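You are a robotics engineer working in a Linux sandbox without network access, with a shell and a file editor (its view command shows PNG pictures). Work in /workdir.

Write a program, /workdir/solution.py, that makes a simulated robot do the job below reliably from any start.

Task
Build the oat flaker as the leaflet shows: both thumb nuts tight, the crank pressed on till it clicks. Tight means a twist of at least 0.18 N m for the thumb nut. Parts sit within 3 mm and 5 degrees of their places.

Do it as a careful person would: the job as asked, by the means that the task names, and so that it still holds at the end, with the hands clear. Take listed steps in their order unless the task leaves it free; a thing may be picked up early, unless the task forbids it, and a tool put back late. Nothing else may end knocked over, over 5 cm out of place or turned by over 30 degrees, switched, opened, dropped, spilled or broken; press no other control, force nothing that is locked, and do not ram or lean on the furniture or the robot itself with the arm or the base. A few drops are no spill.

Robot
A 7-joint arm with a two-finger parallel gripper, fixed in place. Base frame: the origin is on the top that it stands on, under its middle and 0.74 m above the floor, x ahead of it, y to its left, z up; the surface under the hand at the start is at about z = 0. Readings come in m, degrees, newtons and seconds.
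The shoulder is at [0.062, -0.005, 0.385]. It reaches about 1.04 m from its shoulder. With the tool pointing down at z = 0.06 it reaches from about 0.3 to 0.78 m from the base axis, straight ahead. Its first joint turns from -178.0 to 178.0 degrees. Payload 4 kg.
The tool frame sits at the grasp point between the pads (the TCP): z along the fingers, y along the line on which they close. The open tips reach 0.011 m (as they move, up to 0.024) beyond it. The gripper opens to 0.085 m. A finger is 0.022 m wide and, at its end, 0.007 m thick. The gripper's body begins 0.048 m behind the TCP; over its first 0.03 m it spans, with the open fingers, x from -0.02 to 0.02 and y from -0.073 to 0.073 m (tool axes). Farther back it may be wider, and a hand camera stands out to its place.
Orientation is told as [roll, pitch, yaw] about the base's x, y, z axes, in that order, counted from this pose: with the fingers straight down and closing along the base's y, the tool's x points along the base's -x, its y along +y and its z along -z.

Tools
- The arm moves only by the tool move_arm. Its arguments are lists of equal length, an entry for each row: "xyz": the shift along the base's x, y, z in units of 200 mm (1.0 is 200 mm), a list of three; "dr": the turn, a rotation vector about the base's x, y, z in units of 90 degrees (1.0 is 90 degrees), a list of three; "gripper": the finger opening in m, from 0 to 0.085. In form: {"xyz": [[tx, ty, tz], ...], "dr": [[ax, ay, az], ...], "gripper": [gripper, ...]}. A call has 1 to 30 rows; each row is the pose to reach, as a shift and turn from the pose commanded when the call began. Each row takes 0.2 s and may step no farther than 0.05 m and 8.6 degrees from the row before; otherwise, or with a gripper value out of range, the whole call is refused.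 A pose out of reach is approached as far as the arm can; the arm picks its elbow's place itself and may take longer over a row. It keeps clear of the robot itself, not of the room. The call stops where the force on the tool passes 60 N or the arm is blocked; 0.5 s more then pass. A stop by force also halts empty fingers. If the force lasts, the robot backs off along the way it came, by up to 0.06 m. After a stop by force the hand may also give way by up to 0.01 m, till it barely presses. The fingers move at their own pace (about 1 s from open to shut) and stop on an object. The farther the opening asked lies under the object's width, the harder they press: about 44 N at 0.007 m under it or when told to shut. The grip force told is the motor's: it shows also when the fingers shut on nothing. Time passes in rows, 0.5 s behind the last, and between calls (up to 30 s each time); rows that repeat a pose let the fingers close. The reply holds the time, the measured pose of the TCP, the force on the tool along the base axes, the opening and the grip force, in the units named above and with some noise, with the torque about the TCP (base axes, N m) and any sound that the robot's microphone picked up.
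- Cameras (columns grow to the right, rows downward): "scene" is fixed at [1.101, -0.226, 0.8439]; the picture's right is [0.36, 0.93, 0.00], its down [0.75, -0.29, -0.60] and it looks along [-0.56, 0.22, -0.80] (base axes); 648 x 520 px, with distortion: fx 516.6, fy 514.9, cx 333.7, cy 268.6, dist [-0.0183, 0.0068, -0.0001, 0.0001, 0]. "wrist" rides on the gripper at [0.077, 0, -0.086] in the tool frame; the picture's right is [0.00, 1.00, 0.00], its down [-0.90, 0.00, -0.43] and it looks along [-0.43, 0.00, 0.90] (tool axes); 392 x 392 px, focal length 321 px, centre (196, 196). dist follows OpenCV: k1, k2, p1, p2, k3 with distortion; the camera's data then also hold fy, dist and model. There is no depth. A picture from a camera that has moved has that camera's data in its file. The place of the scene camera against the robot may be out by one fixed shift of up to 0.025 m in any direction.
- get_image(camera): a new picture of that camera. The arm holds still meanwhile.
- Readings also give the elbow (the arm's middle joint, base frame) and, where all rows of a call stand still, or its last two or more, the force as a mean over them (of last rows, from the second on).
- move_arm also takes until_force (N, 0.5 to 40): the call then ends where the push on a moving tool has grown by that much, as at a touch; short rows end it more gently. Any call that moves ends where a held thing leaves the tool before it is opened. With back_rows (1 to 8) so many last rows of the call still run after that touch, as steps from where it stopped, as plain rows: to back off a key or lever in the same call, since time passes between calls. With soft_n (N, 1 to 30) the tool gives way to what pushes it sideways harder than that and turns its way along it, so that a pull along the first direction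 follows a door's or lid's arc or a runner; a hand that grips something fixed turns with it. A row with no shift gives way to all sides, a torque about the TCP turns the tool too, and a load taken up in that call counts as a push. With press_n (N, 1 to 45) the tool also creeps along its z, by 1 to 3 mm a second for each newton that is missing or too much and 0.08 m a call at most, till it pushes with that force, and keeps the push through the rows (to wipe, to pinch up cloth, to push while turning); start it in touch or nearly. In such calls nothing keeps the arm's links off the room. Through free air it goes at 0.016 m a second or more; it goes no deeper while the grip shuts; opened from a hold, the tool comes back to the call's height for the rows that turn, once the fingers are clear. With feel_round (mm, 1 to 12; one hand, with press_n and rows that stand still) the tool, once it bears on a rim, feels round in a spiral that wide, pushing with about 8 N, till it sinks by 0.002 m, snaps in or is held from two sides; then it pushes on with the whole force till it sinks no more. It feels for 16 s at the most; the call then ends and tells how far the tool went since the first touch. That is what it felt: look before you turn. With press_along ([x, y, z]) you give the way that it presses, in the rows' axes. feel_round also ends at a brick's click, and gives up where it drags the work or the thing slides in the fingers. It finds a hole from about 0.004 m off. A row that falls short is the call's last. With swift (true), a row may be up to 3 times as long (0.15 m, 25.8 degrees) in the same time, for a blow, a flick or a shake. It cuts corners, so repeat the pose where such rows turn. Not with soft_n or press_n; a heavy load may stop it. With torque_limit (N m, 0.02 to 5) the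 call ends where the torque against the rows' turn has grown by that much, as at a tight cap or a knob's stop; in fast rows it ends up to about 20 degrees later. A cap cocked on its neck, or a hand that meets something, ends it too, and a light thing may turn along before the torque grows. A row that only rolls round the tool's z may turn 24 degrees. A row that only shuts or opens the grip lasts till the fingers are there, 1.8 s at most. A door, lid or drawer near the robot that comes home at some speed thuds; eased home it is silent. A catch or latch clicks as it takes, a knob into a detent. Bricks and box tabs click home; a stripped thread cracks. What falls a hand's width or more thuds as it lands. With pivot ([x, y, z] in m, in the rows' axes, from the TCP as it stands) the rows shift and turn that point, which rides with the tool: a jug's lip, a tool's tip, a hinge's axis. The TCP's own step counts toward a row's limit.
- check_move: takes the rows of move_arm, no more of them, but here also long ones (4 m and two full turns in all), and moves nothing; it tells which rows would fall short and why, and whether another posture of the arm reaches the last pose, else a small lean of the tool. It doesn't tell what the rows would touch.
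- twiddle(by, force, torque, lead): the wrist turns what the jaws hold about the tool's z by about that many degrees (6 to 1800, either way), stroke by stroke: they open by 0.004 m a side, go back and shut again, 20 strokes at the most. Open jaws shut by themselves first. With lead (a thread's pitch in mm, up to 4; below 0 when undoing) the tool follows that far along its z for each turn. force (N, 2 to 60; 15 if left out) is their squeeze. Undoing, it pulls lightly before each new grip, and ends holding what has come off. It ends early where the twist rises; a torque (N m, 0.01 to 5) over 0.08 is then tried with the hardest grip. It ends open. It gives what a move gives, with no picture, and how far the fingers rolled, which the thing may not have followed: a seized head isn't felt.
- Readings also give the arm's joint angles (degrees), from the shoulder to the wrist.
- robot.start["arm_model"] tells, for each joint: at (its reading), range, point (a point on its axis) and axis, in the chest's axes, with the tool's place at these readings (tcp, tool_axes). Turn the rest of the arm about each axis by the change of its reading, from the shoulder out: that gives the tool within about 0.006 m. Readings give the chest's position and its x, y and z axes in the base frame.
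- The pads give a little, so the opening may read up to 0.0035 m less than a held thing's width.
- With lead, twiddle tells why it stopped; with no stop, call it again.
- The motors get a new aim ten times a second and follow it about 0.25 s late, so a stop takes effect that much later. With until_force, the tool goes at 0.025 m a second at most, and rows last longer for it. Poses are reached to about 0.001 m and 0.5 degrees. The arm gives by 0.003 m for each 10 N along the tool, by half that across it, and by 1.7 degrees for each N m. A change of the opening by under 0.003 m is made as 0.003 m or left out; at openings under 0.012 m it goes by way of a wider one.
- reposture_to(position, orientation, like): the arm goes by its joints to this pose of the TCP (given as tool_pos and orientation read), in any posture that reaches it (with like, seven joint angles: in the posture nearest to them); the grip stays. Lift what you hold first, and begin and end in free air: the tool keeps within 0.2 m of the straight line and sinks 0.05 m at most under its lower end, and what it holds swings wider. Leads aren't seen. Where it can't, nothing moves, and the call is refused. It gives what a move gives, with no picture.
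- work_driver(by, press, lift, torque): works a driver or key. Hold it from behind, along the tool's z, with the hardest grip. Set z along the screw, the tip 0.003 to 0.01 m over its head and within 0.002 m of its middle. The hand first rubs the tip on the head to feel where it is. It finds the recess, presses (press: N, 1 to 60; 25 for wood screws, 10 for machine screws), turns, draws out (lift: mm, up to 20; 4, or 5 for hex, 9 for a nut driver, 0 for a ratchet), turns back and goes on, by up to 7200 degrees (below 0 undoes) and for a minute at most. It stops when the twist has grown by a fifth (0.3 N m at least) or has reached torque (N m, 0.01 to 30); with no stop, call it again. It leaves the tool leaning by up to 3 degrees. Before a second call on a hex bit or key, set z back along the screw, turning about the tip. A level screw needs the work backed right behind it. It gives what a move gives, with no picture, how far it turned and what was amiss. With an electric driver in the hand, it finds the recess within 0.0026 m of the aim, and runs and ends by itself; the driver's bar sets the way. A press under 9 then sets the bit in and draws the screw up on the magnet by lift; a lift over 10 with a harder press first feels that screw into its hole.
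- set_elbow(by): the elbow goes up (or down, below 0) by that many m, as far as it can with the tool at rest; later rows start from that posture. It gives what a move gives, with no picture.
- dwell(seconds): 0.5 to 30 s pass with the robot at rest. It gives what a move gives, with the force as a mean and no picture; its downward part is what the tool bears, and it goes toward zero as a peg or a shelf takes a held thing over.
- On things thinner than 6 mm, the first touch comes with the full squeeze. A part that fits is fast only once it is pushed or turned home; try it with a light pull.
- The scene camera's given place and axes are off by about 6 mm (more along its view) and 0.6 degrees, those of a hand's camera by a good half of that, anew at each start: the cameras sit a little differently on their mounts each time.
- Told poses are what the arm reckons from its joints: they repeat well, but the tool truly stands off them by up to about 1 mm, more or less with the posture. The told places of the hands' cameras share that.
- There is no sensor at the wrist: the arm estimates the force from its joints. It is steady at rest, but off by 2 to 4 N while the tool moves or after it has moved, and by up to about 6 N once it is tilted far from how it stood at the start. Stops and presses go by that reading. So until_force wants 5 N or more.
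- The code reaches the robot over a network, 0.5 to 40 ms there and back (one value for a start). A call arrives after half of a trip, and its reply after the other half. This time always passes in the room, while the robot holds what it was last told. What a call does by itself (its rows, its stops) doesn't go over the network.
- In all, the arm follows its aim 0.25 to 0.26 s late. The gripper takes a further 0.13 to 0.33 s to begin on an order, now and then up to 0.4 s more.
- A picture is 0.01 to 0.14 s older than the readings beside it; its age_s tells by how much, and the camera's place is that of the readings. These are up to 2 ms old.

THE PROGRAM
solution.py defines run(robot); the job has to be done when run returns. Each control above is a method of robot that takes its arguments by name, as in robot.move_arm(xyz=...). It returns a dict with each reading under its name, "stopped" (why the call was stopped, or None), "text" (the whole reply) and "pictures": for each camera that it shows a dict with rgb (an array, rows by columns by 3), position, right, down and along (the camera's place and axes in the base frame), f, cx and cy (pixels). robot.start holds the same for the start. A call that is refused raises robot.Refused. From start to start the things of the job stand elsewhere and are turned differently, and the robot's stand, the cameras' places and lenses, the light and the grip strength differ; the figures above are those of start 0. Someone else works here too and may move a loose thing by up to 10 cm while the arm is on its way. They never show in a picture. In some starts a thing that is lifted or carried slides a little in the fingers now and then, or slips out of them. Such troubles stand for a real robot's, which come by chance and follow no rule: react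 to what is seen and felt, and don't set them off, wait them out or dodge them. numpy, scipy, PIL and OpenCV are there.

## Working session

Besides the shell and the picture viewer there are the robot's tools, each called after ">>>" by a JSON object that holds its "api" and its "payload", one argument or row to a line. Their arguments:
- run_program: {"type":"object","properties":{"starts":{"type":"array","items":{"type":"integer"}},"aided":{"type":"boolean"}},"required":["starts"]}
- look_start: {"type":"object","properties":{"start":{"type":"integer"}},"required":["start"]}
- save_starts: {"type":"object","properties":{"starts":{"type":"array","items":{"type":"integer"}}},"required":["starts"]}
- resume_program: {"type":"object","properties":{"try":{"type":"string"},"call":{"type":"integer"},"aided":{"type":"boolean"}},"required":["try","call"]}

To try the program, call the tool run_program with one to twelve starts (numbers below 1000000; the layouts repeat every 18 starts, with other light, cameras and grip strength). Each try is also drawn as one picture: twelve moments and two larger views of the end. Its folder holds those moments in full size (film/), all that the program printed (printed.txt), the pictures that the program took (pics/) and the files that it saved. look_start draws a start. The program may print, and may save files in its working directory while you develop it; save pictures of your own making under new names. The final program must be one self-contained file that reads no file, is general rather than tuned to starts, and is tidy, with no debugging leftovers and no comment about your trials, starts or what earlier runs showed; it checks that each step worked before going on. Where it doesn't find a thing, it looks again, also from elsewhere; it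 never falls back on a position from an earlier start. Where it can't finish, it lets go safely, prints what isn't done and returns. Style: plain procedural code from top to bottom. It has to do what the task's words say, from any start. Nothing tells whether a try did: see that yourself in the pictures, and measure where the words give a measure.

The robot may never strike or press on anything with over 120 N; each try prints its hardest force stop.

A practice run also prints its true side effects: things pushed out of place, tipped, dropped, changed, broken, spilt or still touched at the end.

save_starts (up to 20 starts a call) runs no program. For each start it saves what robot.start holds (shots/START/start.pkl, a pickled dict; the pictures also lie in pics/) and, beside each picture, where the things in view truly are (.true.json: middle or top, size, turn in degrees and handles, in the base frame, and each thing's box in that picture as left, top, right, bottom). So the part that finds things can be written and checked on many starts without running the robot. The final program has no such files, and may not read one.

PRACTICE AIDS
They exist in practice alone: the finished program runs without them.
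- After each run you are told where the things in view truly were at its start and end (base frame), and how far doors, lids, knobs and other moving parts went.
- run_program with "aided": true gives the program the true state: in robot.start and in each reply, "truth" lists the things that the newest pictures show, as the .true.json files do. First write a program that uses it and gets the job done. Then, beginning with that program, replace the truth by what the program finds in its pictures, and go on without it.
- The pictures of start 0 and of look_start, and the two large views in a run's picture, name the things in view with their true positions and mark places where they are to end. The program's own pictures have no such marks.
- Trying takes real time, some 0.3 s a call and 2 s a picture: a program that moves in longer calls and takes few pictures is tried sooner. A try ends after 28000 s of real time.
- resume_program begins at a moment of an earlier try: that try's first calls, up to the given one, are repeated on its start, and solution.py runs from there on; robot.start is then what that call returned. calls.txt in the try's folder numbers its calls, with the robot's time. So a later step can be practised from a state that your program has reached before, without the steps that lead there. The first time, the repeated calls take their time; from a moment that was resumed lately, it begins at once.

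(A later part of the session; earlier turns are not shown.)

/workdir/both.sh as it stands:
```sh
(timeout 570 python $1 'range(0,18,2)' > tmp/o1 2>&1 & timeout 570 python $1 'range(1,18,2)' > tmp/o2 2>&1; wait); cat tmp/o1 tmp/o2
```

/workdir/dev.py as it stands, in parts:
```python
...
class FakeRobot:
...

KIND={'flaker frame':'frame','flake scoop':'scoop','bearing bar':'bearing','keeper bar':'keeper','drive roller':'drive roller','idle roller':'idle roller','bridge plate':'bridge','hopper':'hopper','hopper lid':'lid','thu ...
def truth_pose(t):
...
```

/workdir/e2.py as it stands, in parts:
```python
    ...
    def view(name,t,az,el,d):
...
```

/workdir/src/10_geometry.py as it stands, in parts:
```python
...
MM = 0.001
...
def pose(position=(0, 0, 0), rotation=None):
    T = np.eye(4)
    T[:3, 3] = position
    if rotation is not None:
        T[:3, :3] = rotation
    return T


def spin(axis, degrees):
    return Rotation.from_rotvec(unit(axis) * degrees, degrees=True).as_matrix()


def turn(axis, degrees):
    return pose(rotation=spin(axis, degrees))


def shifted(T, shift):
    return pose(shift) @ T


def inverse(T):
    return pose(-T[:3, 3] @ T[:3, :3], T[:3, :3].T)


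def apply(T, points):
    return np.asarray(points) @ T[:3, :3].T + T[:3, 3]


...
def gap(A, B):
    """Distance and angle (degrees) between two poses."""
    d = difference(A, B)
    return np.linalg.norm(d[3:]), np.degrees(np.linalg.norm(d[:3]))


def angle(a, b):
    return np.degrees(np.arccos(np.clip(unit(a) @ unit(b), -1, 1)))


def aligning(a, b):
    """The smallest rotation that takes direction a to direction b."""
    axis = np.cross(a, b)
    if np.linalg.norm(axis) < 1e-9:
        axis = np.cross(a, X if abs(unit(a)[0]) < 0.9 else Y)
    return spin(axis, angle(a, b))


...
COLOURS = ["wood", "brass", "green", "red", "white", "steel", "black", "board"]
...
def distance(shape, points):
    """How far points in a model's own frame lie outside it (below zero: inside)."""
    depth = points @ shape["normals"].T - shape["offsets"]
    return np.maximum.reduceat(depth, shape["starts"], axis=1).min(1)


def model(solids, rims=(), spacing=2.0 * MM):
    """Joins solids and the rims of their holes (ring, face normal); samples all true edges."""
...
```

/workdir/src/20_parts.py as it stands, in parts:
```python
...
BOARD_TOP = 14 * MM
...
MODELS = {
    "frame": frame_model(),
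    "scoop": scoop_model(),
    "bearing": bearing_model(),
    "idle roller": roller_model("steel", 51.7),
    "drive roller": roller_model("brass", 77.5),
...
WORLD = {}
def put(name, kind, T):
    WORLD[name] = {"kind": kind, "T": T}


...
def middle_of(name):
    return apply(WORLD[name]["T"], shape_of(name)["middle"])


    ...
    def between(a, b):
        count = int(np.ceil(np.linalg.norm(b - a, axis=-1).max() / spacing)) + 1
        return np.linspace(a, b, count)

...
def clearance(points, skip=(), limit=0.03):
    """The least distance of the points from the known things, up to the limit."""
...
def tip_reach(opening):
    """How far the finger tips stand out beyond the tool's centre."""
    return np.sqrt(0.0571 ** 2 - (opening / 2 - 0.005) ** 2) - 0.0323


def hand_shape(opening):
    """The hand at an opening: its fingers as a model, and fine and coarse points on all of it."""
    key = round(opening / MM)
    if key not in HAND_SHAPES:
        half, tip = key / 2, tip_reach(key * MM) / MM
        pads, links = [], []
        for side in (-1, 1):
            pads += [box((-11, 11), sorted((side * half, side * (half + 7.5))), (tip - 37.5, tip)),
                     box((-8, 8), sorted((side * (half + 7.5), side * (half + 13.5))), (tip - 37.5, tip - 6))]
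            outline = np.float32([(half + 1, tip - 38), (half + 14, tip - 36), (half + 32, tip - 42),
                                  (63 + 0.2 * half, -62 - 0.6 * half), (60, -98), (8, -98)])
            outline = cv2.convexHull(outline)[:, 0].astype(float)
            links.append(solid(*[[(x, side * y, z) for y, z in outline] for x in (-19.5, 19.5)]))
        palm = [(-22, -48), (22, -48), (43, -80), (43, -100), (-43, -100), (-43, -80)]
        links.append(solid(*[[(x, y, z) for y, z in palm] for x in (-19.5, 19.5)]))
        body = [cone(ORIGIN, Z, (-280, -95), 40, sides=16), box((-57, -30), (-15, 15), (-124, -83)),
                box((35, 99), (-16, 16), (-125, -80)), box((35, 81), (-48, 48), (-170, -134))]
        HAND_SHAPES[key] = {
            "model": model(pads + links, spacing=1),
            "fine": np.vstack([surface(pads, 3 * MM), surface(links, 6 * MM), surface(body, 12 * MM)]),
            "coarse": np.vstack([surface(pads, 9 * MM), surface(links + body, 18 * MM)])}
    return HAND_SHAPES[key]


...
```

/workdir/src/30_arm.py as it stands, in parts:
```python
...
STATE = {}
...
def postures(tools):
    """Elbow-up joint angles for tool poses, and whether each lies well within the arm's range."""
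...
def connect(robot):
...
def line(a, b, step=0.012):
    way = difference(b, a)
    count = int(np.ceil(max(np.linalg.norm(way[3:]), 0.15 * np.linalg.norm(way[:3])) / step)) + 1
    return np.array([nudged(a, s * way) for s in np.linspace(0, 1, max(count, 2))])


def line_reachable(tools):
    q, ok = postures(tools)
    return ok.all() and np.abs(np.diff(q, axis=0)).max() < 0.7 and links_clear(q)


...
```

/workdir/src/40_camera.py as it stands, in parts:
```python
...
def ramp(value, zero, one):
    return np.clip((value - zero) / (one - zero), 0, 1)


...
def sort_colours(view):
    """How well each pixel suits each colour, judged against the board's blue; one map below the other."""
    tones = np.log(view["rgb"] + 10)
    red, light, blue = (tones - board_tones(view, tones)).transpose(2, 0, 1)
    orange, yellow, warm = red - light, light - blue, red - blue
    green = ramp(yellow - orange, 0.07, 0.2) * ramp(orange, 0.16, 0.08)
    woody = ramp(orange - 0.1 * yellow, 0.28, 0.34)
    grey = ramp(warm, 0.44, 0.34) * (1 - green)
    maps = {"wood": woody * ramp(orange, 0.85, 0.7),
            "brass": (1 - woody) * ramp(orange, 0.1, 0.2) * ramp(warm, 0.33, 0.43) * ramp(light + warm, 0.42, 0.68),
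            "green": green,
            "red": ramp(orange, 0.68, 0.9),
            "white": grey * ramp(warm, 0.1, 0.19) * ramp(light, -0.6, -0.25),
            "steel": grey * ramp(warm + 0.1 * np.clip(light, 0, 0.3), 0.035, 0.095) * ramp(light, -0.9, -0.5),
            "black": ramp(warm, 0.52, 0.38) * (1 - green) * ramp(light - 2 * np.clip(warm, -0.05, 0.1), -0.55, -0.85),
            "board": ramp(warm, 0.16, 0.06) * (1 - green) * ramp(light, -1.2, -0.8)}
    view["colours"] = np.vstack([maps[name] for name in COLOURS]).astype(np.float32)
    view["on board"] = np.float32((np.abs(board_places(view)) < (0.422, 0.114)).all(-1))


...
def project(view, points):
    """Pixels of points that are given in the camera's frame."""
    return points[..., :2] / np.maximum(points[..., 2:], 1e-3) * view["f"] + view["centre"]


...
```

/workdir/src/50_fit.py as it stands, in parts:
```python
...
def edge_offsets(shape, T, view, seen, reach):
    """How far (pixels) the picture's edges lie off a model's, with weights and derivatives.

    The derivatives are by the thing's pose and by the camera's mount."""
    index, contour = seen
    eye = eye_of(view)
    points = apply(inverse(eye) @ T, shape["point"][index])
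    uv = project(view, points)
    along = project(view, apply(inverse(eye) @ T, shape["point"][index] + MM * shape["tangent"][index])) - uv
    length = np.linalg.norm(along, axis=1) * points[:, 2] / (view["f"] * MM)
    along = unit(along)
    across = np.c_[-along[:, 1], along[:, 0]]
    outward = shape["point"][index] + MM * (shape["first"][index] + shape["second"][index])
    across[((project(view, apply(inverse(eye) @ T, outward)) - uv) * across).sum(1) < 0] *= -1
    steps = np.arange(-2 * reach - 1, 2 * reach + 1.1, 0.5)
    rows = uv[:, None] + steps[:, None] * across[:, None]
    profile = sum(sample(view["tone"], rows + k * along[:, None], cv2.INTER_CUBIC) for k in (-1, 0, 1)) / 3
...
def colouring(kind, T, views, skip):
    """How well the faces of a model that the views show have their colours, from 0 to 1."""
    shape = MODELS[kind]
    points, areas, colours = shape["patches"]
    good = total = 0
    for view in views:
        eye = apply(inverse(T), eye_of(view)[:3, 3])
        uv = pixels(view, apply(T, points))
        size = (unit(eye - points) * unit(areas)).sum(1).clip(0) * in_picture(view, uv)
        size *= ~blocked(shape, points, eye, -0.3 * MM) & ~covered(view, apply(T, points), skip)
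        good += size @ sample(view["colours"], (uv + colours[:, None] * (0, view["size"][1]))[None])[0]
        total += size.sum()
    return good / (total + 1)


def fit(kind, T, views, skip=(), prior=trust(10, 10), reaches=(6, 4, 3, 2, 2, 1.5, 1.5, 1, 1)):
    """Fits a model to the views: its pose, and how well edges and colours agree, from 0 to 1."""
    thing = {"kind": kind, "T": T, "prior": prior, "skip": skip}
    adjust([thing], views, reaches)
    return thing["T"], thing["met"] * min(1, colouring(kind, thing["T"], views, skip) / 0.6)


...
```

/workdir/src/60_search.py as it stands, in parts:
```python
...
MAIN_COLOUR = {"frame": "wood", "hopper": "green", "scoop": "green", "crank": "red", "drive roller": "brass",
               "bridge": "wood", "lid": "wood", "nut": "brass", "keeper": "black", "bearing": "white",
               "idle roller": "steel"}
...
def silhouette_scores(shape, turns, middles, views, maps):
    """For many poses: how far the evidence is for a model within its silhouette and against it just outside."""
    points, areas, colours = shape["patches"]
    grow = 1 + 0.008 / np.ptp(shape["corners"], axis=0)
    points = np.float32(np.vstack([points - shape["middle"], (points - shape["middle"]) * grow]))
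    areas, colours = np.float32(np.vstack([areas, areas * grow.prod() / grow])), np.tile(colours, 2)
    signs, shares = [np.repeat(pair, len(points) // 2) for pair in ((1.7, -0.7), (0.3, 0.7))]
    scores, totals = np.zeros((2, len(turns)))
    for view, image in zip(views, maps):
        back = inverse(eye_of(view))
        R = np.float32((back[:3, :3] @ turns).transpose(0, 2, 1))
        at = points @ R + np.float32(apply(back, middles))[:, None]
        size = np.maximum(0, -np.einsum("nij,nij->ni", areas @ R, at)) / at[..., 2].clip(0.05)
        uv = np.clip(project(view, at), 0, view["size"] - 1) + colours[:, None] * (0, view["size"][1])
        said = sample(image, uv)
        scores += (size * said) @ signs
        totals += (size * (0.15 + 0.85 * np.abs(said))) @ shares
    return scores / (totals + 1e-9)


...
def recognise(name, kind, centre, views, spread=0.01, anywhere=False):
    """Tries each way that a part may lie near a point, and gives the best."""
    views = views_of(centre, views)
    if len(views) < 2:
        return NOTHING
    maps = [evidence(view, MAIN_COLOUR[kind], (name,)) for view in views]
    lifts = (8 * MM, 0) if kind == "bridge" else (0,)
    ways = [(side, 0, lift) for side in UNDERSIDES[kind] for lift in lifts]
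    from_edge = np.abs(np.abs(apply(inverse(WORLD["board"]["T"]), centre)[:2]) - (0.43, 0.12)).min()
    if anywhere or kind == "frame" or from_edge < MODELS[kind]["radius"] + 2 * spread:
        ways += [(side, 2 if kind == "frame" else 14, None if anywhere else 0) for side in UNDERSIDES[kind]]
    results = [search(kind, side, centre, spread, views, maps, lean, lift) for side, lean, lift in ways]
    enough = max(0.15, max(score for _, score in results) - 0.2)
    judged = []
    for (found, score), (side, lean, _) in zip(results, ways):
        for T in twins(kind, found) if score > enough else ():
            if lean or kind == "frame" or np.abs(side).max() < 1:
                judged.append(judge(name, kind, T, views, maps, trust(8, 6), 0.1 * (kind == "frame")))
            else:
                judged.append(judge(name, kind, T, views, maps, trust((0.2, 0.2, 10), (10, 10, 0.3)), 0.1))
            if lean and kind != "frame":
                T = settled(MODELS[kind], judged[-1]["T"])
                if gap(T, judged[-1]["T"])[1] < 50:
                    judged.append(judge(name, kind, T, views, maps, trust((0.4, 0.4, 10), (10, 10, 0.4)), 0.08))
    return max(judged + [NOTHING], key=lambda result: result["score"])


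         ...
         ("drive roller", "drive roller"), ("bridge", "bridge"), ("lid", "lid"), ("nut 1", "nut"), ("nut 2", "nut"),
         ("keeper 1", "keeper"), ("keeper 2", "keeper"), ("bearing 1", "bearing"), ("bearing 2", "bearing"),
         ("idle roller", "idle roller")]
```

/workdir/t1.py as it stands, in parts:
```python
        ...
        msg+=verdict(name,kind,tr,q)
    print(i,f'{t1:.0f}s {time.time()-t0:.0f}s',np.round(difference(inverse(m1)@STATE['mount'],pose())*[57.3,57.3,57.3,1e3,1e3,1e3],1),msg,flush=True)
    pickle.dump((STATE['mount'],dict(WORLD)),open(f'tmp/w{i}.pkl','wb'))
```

View /workdir/tmp/a.png

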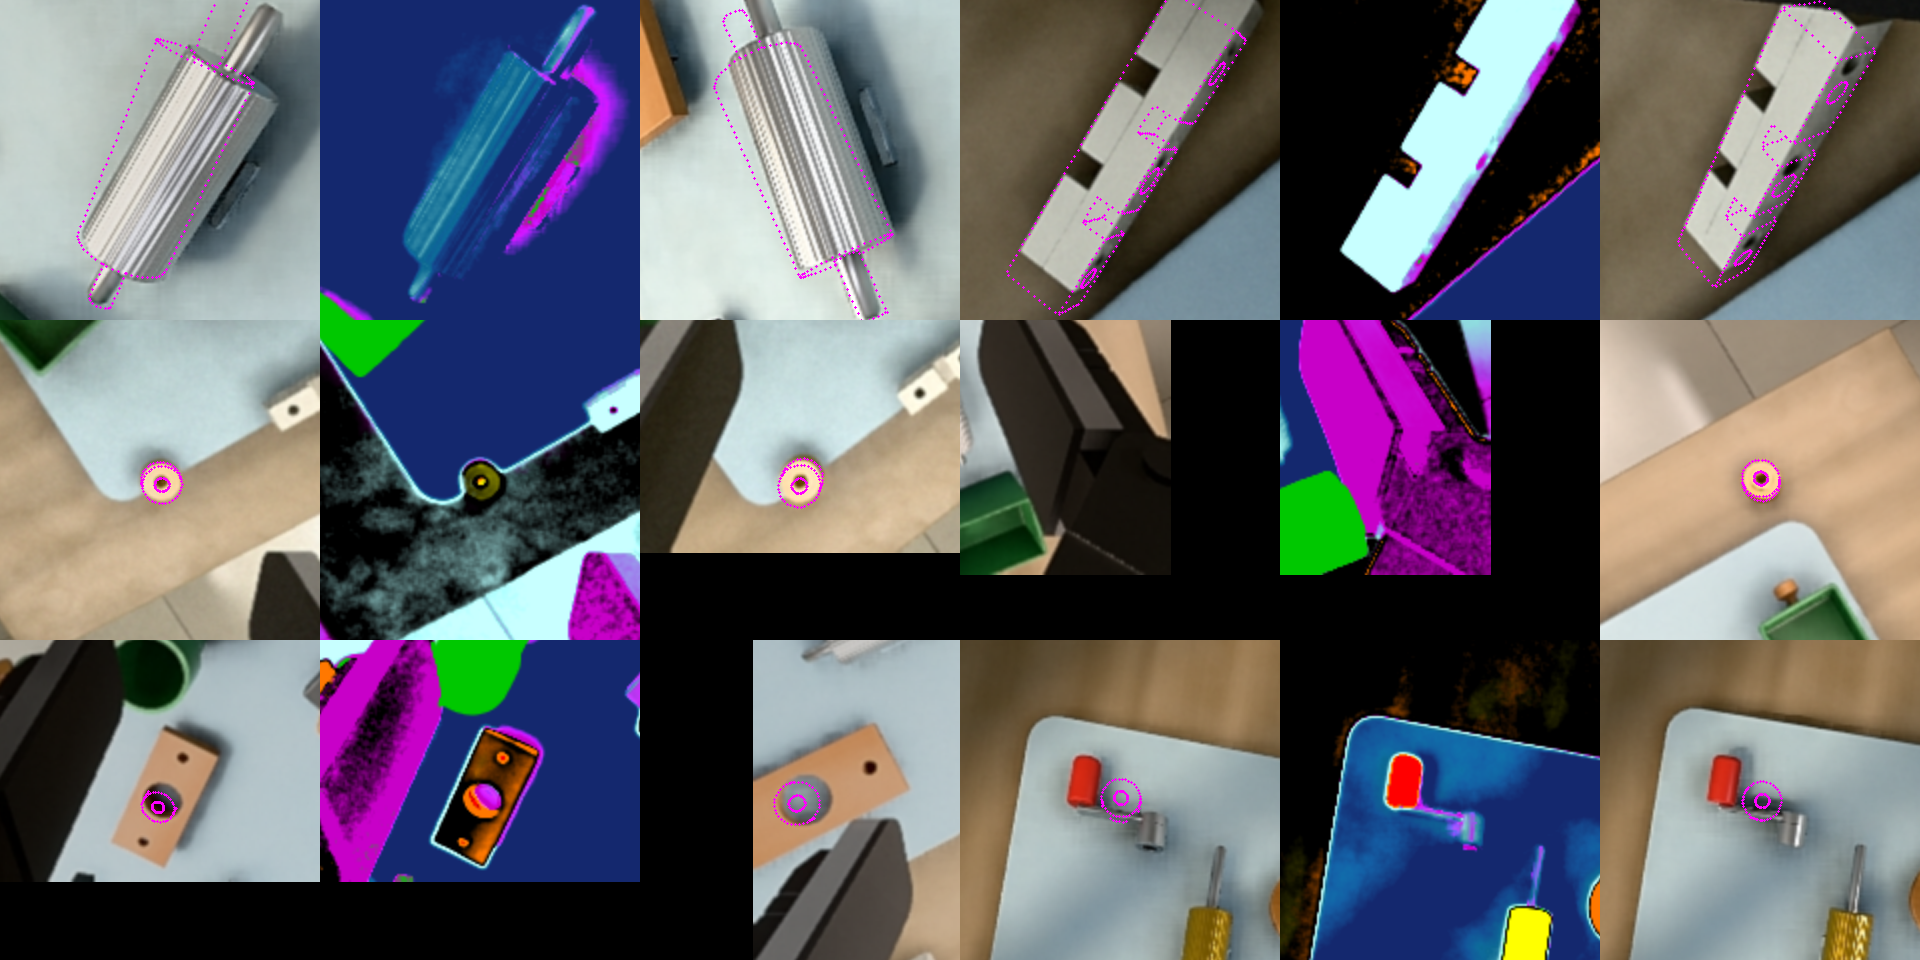

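```bash
cd /workdir && python - <<'E'
s=open('src/40_camera.py').read()
s=s.replace('''    maps = {"wood"''','''    glare = ramp(view["rgb"][..., 0], 232, 246) * ramp(warm, 0.27, 0.35)
    ripple = cv2.morphologyEx(np.float32(light), cv2.MORPH_GRADIENT, np.ones((3, 3)))
    fluted = ramp(cv2.medianBlur(cv2.erode(cv2.blur(ripple, (3, 3)), np.ones((5, 5))), 5), 0.035, 0.07)
    maps = {"wood"''')
s=s.replace('''"brass": (1 - woody) * ramp(orange, 0.1, 0.2) * ramp(warm, 0.33, 0.43) * ramp(light + warm, 0.42, 0.68),''',
'''"brass": (1 - woody) * ramp(orange, 0.1, 0.2)
            * np.maximum(glare, ramp(warm, 0.33, 0.43) * ramp(light + warm, 0.42, 0.68)),''')
s=s.replace('''"steel": grey * ramp(warm + 0.1 * np.clip(light, 0, 0.3), 0.035, 0.095) * ramp''','''"steel": grey * ramp(warm + 0.1 * np.clip(light, 0, 0.3) + 0.06 * fluted, 0.035, 0.095) * ramp''')
open('src/40_camera.py','w').write(s)
s=open('src/50_fit.py').read()
s=s.replace('''    """How well the faces of a model that the views show have their colours, from 0 to 1."""''','''    """How far the faces of a model that the views show have its main colour, from 0 to 1."""''')
s=s.replace('''    points, areas, colours = shape["patches"]
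    good =''','''    main = shape["patches"][2] == COLOURS.index(MAIN_COLOUR.get(kind, "board" if kind == "board" else "white"))
    points, areas, colours = [rows[main] for rows in shape["patches"]]
    good =''')
s=s.replace('''min(1, colouring(kind, thing["T"], views, skip) / 0.6)''','''min(1, 0.2 + 2 * colouring(kind, thing["T"], views, skip))''')
s=s.replace('''    along = project(view, apply(inverse(eye) @ T, shape["point"][index] + MM''','''    if reach > 2:
        reach = round(reach * np.clip(0.33 / points[:, 2].mean(), 1, 2))
    along = project(view, apply(inverse(eye) @ T, shape["point"][index] + MM''')
open('src/50_fit.py','w').write(s)
s=open('src/60_search.py').read()
s=s.replace('''    judged = []
''','''    judged = []
    if name in WORLD and np.linalg.norm(middle_of(name) - centre) < 0.015:
        T = WORLD[name]["T"]
        upright = np.abs(T[2, :3]).max() > 0.999 or "roller" in kind
        results.append((T, 1))
        ways.append((Z, 0 if upright else 1, 0))
''')
open('src/60_search.py','w').write(s)
E
bash both.sh t1.py | awk '/^[0-9]/{n=$1} {for(i=1;i<=NF;i++) if($i~/\*\*/) printf "%s:%s ",n,$i}'; grep -o '[a-z]\{3\}0\.[0-5][0-9]' tmp/o1 tmp/o2 | tr '\n' ' '
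```

```text
10:nut0.83(**4mm 10:90/90**) 12:bea0.82(**54mm 12:70/90**) 16:nut0.72(**3mm 16:0/180**) 3:nut1.01(**3mm 3:80/90**) 9:bri0.83(**8mm 9:0/0**) 11:nut0.75(**5mm 11:90/90**) 13:nut0.84(**3mm 13:90/39**) 17:lid0.80(**3mm 17:24/31**) tmp/o1:bea0.45 
```

```bash
cd /workdir
python - <<'E'
s=open('src/20_parts.py').read()
s=s.replace('''            "model": model(pads + links, spacing=1),
''','''            "model": model(pads + links, spacing=1), "whole": model(pads + links + body, spacing=1),
''')
open('src/20_parts.py','w').write(s)
E
cat > src/70_grips.py <<'E'


# ---------------------------------------------------------------- grips

def cloud(xs, ys, zs):
    """Points a millimetre apart that fill a line or a rectangle."""
    spans = [np.arange(span[0], span[-1] + 0.01) for span in map(np.atleast_1d, (xs, ys, zs))]
    return np.stack(np.meshgrid(*spans), -1).reshape(-1, 3) * MM


def grips_on(kind, closing, approach, across, contact, spots, depths, pitches, offsets=(0,), cost=0.0):
    """Tool poses, in a part's frame, whose pads cover enough of the contact points (lengths in mm).

    The pads close along one axis; their tips go so deep past a spot, from a direction pitched about that axis."""
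    found, shape, tip = [], MODELS[kind], tip_reach(across * MM)
    line_contact = (np.ptp(contact, axis=0) > 0).sum() == 1
    for side, spot, pitch, depth, offset in itertools.product((1, -1), spots, pitches, depths, offsets):
        z = spin(closing, pitch) @ approach
        R = np.c_[np.cross(side * closing, z), side * closing, z]
        G = pose(np.array(spot) * MM + z * (depth * MM - tip) + R[:, 0] * offset * MM, R)
        on_pad = apply(inverse(G), contact)
        on_pad = on_pad[(np.abs(on_pad[:, 0]) < 10.01 * MM) & (on_pad[:, 2] < tip) & (on_pad[:, 2] > tip - 28 * MM)]
        size = len(on_pad) if line_contact else 0.8 * np.sqrt(len(on_pad))
        if size < 5:
            continue
        centre = on_pad.mean(0)
        if distance(hand_shape((across + 3) * MM)["whole"], apply(inverse(G), shape["skin"])).min() > 0.9 * MM:
            lever = np.linalg.norm(apply(G, centre) - shape["middle"])
            found.append({"G": G, "width": across * MM, "centre": centre,
                          "cost": cost + 10 / min(size, 14) + 25 * lever + 30 * abs(centre[0])})
    return found


def grips_of(kind):
    """All ways to hold a kind of part."""
    if "grips" in MODELS[kind]:
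        return MODELS[kind]["grips"]
    around, upper = range(0, 360, 15), range(-60, 61, 15)
    if kind in ("bearing", "keeper"):
        high = 21 if kind == "bearing" else 12
        spots = [(0, y, high / 2) for y in (0, 18, 37)]
        top = cloud((-7, 7), (-47, 47), high / 2)
        top = top[(np.abs(np.abs(top[:, 1]) - 15.5 * MM) > 4.5 * MM) | (kind == "keeper")]
        found = (grips_on(kind, X, -Z, 16, cloud(0, (-47, 47), (0.5, high)), spots, (high / 2 - 3, 0.5, -2), around)
                 + grips_on(kind, Z, X, high, top, spots, (5, 1, -2), around))
    elif kind == "scoop":
        found = grips_on(kind, X, -Z, 58, cloud(0, (-38, 38), (2, 35)), [(0, 0, 22)], (8,), around)
        for y in (-41.6, 41.6):
            found += grips_on(kind, Y, -Z, 2.4, cloud((-24, 24), y, (16, 35.5)), [(0, y, 30)], (0.5, 8, -2),
                              range(-45, 46, 15), (0, 10, -10))
        for roll in (0, 15, -15, 30, -30):
            found += grips_on(kind, spin(Y, roll) @ X, spin(Y, roll) @ -Z, 15.8, cloud(0, (-59, -53), 20),
                              [(0, -58, 20)], (8,), upper, cost=1)
    elif kind == "bridge":
        found = grips_on(kind, Y, -Z, 48, cloud((-55, 55), 0, (0.5, 7.5)), [(0, 0, 4)], (5, 2, 0), range(-45, 46, 15))
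    elif kind == "nut":
        found = grips_on(kind, X, -Z, 25.4, cloud(0, 0, (4.4, 13.5)), [(0, 0, 9)], (5, 2.5, 0.5, -1), range(0, 181, 15),
                         (0, 5, -5))
    elif kind == "hopper":
        found = grips_on(kind, X, -Z, 58, cloud(0, 0, (43, 65)), [(0, 0, 54)], (8, 2), range(0, 181, 15))
    elif kind == "lid":
        found = (grips_on(kind, X, -Z, 21.6, cloud(0, 0, (19.5, 30.5)), [(0, 0, 25)], (7, 3), range(0, 61, 15), (0, 4, -4))
                 + grips_on(kind, X, -Z, 58.6, cloud(0, 0, (6, 11)), [(0, 0, 8.5)], (4,), range(0, 181, 15), cost=1))
    elif kind == "crank":
        found = []
        for roll in (0, 15, -15, 165, 180, 195):
            found += grips_on(kind, spin(X, roll) @ Z, spin(X, roll) @ Y, 20, cloud((1, 20), 0, 0), [(3, 0, 0), (0, 0, 0)],
                              (6, 3), range(-45, 46, 15), (0, 2, -2))
    else:
        face = cloud(0, (-14, 14), (-14, 14))
        found = (grips_on(kind, X, -Z, 64, face[np.linalg.norm(face, axis=1) < 14 * MM], [(0, 0, 10)], (4.5,), (0,),
                          (0, 3.5, -3.5), cost=0.5)
                 + grips_on(kind, Y, -Z, 30, cloud((-31, 31), 0, 0), [(0, 0, 0)], (7,), range(-45, 46, 15)))
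    MODELS[kind]["grips"] = {key: np.array([grip[key] for grip in found]) for key in found[0]}
    return MODELS[kind]["grips"]


def symmetries(kind):
    """The turns that leave a part looking as before."""
    if kind in ("nut", "hopper", "lid"):
        return [turn(Z, a) for a in range(0, 360, 15)]
    if "roller" in kind:
        return [turn(X, a) @ turn(Z, b) for a in range(0, 360, 5) for b in (0, 180)[:1 + (kind == "idle roller")]]
    same = [turn(Z, a) for a in (0, 180)[:1 + (kind in ("bearing", "keeper", "bridge"))]]
    if kind in ("keeper", "bridge"):
        same += [pose(2 * MODELS[kind]["middle"]) @ turn(Y, 180) @ T for T in same]
    return same


def hand_clearance(tools, opening, skip=(), extra=(), limit=0.01):
    """The least distance between the hand, at any of the tool poses, and the known and extra things."""
    hand = hand_shape(opening)
    tools = np.reshape(tools, (-1, 4, 4))
    least = clearance(hand["fine"] @ tools[:, :3, :3].transpose(0, 2, 1) + tools[:, None, :3, 3], skip, limit)
    things = [(thing["kind"], thing["T"]) for name, thing in WORLD.items() if name not in skip] + list(extra)
    for (kind, T), tool_pose in itertools.product(things, tools):
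        shape, relative = MODELS[kind], inverse(tool_pose) @ T
        if least > 0 and "skin" in shape and distance(hand["whole"], apply(relative, [shape["middle"]]))[0] < shape["radius"]:
            least = min(least, distance(hand["whole"], apply(relative, shape["skin"])).min())
    return least


# ---------------------------------------------------------------- planning how to get a part to its seat

BACK_OFF = 0.05
FLOOR = ("table", "board")


def stop_at(kind, T, cost=0.0, seat=None, rolls=(0,)):
    """A pose where a part is taken or left, with the tool's pose and a first cost for each grip there.

    A narrow part may be taken with the hand rolled against it: the pads then turn it straight."""
    grips = grips_of(kind)
    tools = (T @ np.array(symmetries(kind)))[:, None] @ grips["G"]
    costs = np.full(tools.shape[:2], cost)
    centres = np.array([pose(centre) for centre in grips["centre"]])
    tools = np.concatenate([tools @ centres @ turn(X, roll) @ np.linalg.inv(centres) for roll in rolls])
    costs = np.concatenate([costs + np.where(grips["width"] < 0.022, abs(roll) / 4, np.inf if roll else 0) for roll in rolls])
    tilt = np.degrees(np.arccos(np.clip(-tools[..., 2, 2], -1, 1)))
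    lowest = (tools[..., 2, 3] + tip_reach(grips["width"]) * tools[..., 2, 2] - 0.011 * np.abs(tools[..., 2, 0])
              - (grips["width"] / 2 + 0.007) * np.abs(tools[..., 2, 1]))
    floor = BOARD_TOP if apply(T, MODELS[kind]["corners"])[:, 2].min() > BOARD_TOP - MM else 0
    costs += (tilt / 40) ** 2 + 1.5 * tools[..., 2, 0].clip(-1, 0) ** 2
    costs[(tilt > 92) | (lowest < floor + MM)] = np.inf
    if seat and kind == "nut":
        costs[:, (grips["G"][:, 2, 2] > -0.999) | (np.abs(grips["centre"][:, 0]) > MM)] = np.inf
    open_ = np.isfinite(costs)
    if open_.any():
        q, ok = postures(tools[open_])
        costs[open_] += np.where(ok, 0.12 * (q[:, 4] ** 2 + q[:, 6] ** 2) + 3 * (0.7 - q[:, 3]).clip(0) ** 2
                                 + 2 * (0.6 - np.abs(q[:, 5])).clip(0), np.inf)
    return {"T": T, "tools": tools, "costs": costs, "openings": {}, "seat": seat}


def way_in(T, seat):
    """The tool poses that lead to a tool pose: along the fingers, or along a seat's path."""
    if seat is None:
        return [shifted(T, -BACK_OFF * T[:3, 2]), T]
    return [shifted(T, shift) for shift in seat["path"]] + [T]


def try_out(name, kind, stop, variant, grip):
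    """What the tightness of the room costs for one grip at one stop, and how wide to open there."""
    T, across, seat = stop["tools"][variant, grip], grips_of(kind)["width"][grip], stop["seat"]
    ins, outs = way_in(T, seat), way_in(T, None)
    paths = [np.concatenate([line(a, b, 0.02) for a, b in zip(way, way[1:])]) for way in (ins, outs, [T, shifted(T, 0.04 * Z)])]
    if not all(line_reachable(path) for path in paths):
        return np.inf, None
    others = [other for other in WORLD if other not in FLOOR]
    if hand_clearance(T, across, others) < 1.2 * MM:
        return np.inf, None
    best = (np.inf, None)
    for play in (3 * MM,) if seat else (7 * MM, 4 * MM):
        opening = min(0.085, max(0.0125, across + 2 * play))
        room = hand_clearance(paths[1], opening, FLOOR + (name,))
        if room < MM or hand_clearance(paths[1], opening, others, [(kind, stop["T"])]) < MM:
            continue
        if seat:
            room = min(room, hand_clearance(paths[0], across, (name,)))
            load = apply(inverse(T) @ stop["T"], MODELS[kind]["skin"])
            if clearance(np.array([apply(at, load) for at in paths[0]]), (name,) + tuple(STATE["seated"])) < 2 * MM:
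                continue
        if room >= MM:
            best = min(best, (3.5 * (1 - room / (7 * MM)).clip(0) ** 2 + 0.6 * (play == 4 * MM), opening))
            if room > 6 * MM:
                break
    return best


def cheapest_plan(name, kind, first, between, seats):
    """The first transfer on the cheapest way from a stop to one of the seats, by any of the stops between."""
    stops = [first] + between + seats
    grip_costs = grips_of(kind)["cost"] + 2.5
    table = np.array([stop["costs"].min(0) for stop in stops])
    for _ in range(1500):
        remaining = np.r_[np.full(1 + len(between), np.inf), np.zeros(len(seats))]
        for _ in range(4):
            onward = table[1:] + remaining[1:, None]
            total = table[:1 + len(between)] + grip_costs + onward.min(0)
            remaining[:1 + len(between)] = total.min(1)
        if not np.isfinite(remaining[0]):
            return None
        steps, here = [], 0
        while here <= len(between) and len(steps) < 8:
            grip = total[here].argmin()
            steps += [(here, grip), (1 + onward[:, grip].argmin(), grip)]
            here = steps[-1][0]
        steps = [(k, stops[k]["costs"][:, grip].argmin(), grip) for k, grip in steps]
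        untried = [(k, variant, grip) for k, variant, grip in steps if (variant, grip) not in stops[k]["openings"]]
        if not untried:
            take, leave = [{"tool": stops[k]["tools"][variant, grip], "opening": stops[k]["openings"][variant, grip],
                            "seat": stops[k]["seat"]} for k, variant, grip in steps[:2]]
            return {"take": take, "leave": leave, "cost": remaining[0], "transfers": len(steps) // 2,
                    "grip": inverse(grips_of(kind)["G"][steps[0][2]]), "width": grips_of(kind)["width"][steps[0][2]]}
        for k, variant, grip in untried:
            cost, stops[k]["openings"][variant, grip] = try_out(name, kind, stops[k], variant, grip)
            stops[k]["costs"][variant, grip] += cost
            table[k, grip] = stops[k]["costs"][:, grip].min()
    return None


def free_spots(name):
    """Places on the board with room round them and within easy reach, the best first."""
    spots = apply(WORLD["board"]["T"], np.mgrid[-0.38:0.38:39j, -0.07:0.07:8j, BOARD_TOP:BOARD_TOP:1j].reshape(3, -1).T)
    room = np.array([clearance(spot + np.outer((0.005, 0.06), Z), FLOOR + (name,), 0.11) for spot in spots])
    merit = np.where(room > min(0.04, MODELS[WORLD[name]["kind"]]["radius"] + 0.012), room, -np.inf)
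    merit -= 0.25 * np.abs(np.linalg.norm(spots, axis=1) - 0.52)
    best = []
    while len(best) < 3 and np.isfinite(merit.max()):
        best.append(spots[merit.argmax()])
        merit[np.linalg.norm(spots - best[-1], axis=1) < 0.07] = -np.inf
    return best


def resting_stops(name, kind, spot):
    """The poses in which a part can be left at a spot, to be taken again by another grip."""
    shape, stops = MODELS[kind], []
    for side in UNDERSIDES[kind]:
        upright_round = kind in ("nut", "hopper", "lid") and abs(side[2]) == 1
        for yaw in range(0, 360, 360 if upright_round else 30) if np.abs(side).max() == 1 else ():
            R = spin(Z, yaw) @ aligning(side, -Z)
            T = pose(spot - R @ shape["middle"], R)
            T = shifted(T, Z * (BOARD_TOP - apply(T, shape["corners"])[:, 2].min()))
            if clearance(apply(T, shape["skin"]), FLOOR + (name,)) > 8 * MM:
                stops.append(stop_at(kind, T))
    return stops


def plan_for(name, seats):
    """How to take a part and where to leave it next: in one of the seats, or on the board in another pose."""
    kind = WORLD[name]["kind"]
    rolls = (0, 8, -8, 15, -15, 22, -22, 30, -30) if kind in ("bearing", "keeper") else (0,)
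    first = stop_at(kind, WORLD[name]["T"], rolls=rolls)
    goals = [stop_at(kind, seat["T"], seat["cost"], seat) for seat in seats]
    best = cheapest_plan(name, kind, first, [], goals)
    for spot in free_spots(name) if best is None or best["cost"] > 11 else ():
        plan = cheapest_plan(name, kind, first, resting_stops(name, kind, spot), goals)
        if plan and (best is None or plan["cost"] < best["cost"]):
            best = plan
        if plan:
            break
    return best


# ---------------------------------------------------------------- the seats (mm, in the frame's axes)

def nominal_seats(kind):
    """Where a kind of part belongs."""
    places = {"scoop": [(0, -6.3, 14)], "bearing": [(-42, 0, 70.2), (42, 0, 70.2)], "idle roller": [(0, 15.5, 86.6)],
              "drive roller": [(0, -15.5, 86.6)], "keeper": [(-42, 0, 91.2), (42, 0, 91.2)], "bridge": [(0, 0, 103.2)],
              "nut": [(-42, 0, 111.2), (42, 0, 111.2)], "hopper": [(0, 0, 104.2)], "lid": [(0, 0, 164.2)],
              "crank": [(63, -15.5, 86.6)]}
    return [pose(np.array(place) * MM) for place in places[kind]]


def seats_for(kind):
    """The free seats of a kind of part: where it is let go, and the shifts that lead there."""
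    frame, seats = WORLD["frame"]["T"], []
    for home in nominal_seats(kind):
        if any(gap(home, other)[0] < 5 * MM and WORLD[name]["kind"] == kind for name, other in STATE["seated"].items()):
            continue
        above = 129 - home[2, 3] / MM
        if kind == "scoop":
            ways = [(pose(), [(0, -out, 125), (0, -out, 20), (0, -out, 1.5), (0, 0, 1.5)], cost)
                    for out, cost in ((60, 0), (40, 1), (20, 2))]
        elif kind == "crank":
            ways = [(pose(7.5 * MM * X) @ turn(X, a), [(25, 0, 0), (12, 0, 0)], 0) for a in range(-120, 121, 30)]
        elif kind == "nut":
            ways = [(pose(12.8 * MM * Z), [(0, 0, 25), (0, 0, 5)], 0)]
        elif kind in ("hopper", "lid"):
            ways = [(pose(), [(0, 0, 40), (0, 0, 12)], 0)]
        elif "roller" in kind:
            ways = [(pose(), [(0, 0, 70), (0, 0, 22)], 0)]
        else:
            ways = [(pose(high * MM * Z), [(0, 0, above + 20 - high), (0, 0, above - high)], 0.15 * high)
                    for high in ((0, 3, 5.5) if kind == "keeper" else (0,))]
        for change, path, cost in ways:
            seats.append({"home": home, "release": home @ change, "T": frame @ home @ change, "cost": cost,
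                          "path": np.array(path) * MM @ frame[:3, :3].T})
    return seats
E
cat > t4.py <<'E'
exec(open('dev.py').read())
import sys
ORDER=['scoop','bearing 1','bearing 2','idle roller','drive roller','keeper 1','keeper 2','bridge','nut 1','nut 2','hopper','lid','crank']
if 0 in eval(sys.argv[1]):
  for k in MAIN_COLOUR:
    if k!='frame': t0=time.time(); print(k,len(grips_of(k)['G']),f'{time.time()-t0:.1f}s',end='; ')
  print()
for i in eval(sys.argv[1]):
    connect(FakeRobot(pickle.load(open(f'shots/{i}/start.pkl','rb')))); m,W=pickle.load(open(f'tmp/w{i}.pkl','rb')); WORLD.update(W); STATE['seated']={'frame':pose()}
    msg=''; t0=time.time()
    for n in ORDER:
        if n not in WORLD: msg+=f' {n}?'; continue
        kind=WORLD[n]['kind']; seats=seats_for(kind); t1=time.time()
        p=plan_for(n,seats)
        if p is None: msg+=f' **{n} NONE r={np.linalg.norm(middle_of(n)):.2f}**'
        else: msg+=f" {n[:3]}{p['cost']:.0f}"+(f"x{p['transfers']}" if p['transfers']>1 else '')+f"[{p['width']*1e3:.0f},{angle(p['take']['tool'][:3,2],-Z):.0f},{angle(p['leave']['tool'][:3,2],-Z):.0f}]"
        if time.time()-t1>8: msg+=f'({time.time()-t1:.0f}s)'
        home=(p['leave']['seat'] if p and p['leave']['seat'] else seats[0])['home']
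        STATE['seated'][n]=home; put(n,kind,WORLD['frame']['T']@home)
    print(i,f'{time.time()-t0:.0f}s',msg,flush=True)
E
bash both.sh t4.py
```

```text
hopper 52 0.1s; scoop 64 0.2s; crank 548 0.2s; drive roller 20 0.1s; bridge 42 0.0s; lid 78 0.1s; nut 234 0.1s; keeper 828 0.2s; bearing 810 0.3s; idle roller 20 0.0s; 
Traceback (most recent call last):
  File "/workdir/t4.py", line 14, in <module>
    p=plan_for(n,seats)
  File "/workdir/src/70_grips.py", line 235, in plan_for
    best = cheapest_plan(name, kind, first, [], goals)
  File "/workdir/src/70_grips.py", line 196, in cheapest_plan
    cost, stops[k]["openings"][variant, grip] = try_out(name, kind, stops[k], variant, grip)
                                                ~~~~~~~^^^^^^^^^^^^^^^^^^^^^^^^^^^^^^^^^^^^^
  File "/workdir/src/70_grips.py", line 164, in try_out
    best = min(best, (3.5 * (1 - room / (7 * MM)).clip(0) ** 2 + 0.6 * (play == 4 * MM), opening))
                            ^^^^^^^^^^^^^^^^^^^^^^^^^^
AttributeError: 'float' object has no attribute 'clip'
Traceback (most recent call last):
  File "/workdir/t4.py", line 14, in <module>
    p=plan_for(n,seats)
  File "/workdir/src/70_grips.py", line 235, in plan_for
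    best = cheapest_plan(name, kind, first, [], goals)
  File "/workdir/src/70_grips.py", line 196, in cheapest_plan
    cost, stops[k]["openings"][variant, grip] = try_out(name, kind, stops[k], variant, grip)
                                                ~~~~~~~^^^^^^^^^^^^^^^^^^^^^^^^^^^^^^^^^^^^^
  File "/workdir/src/70_grips.py", line 164, in try_out
    best = min(best, (3.5 * (1 - room / (7 * MM)).clip(0) ** 2 + 0.6 * (play == 4 * MM), opening))
                            ^^^^^^^^^^^^^^^^^^^^^^^^^^
AttributeError: 'float' object has no attribute 'clip'
```

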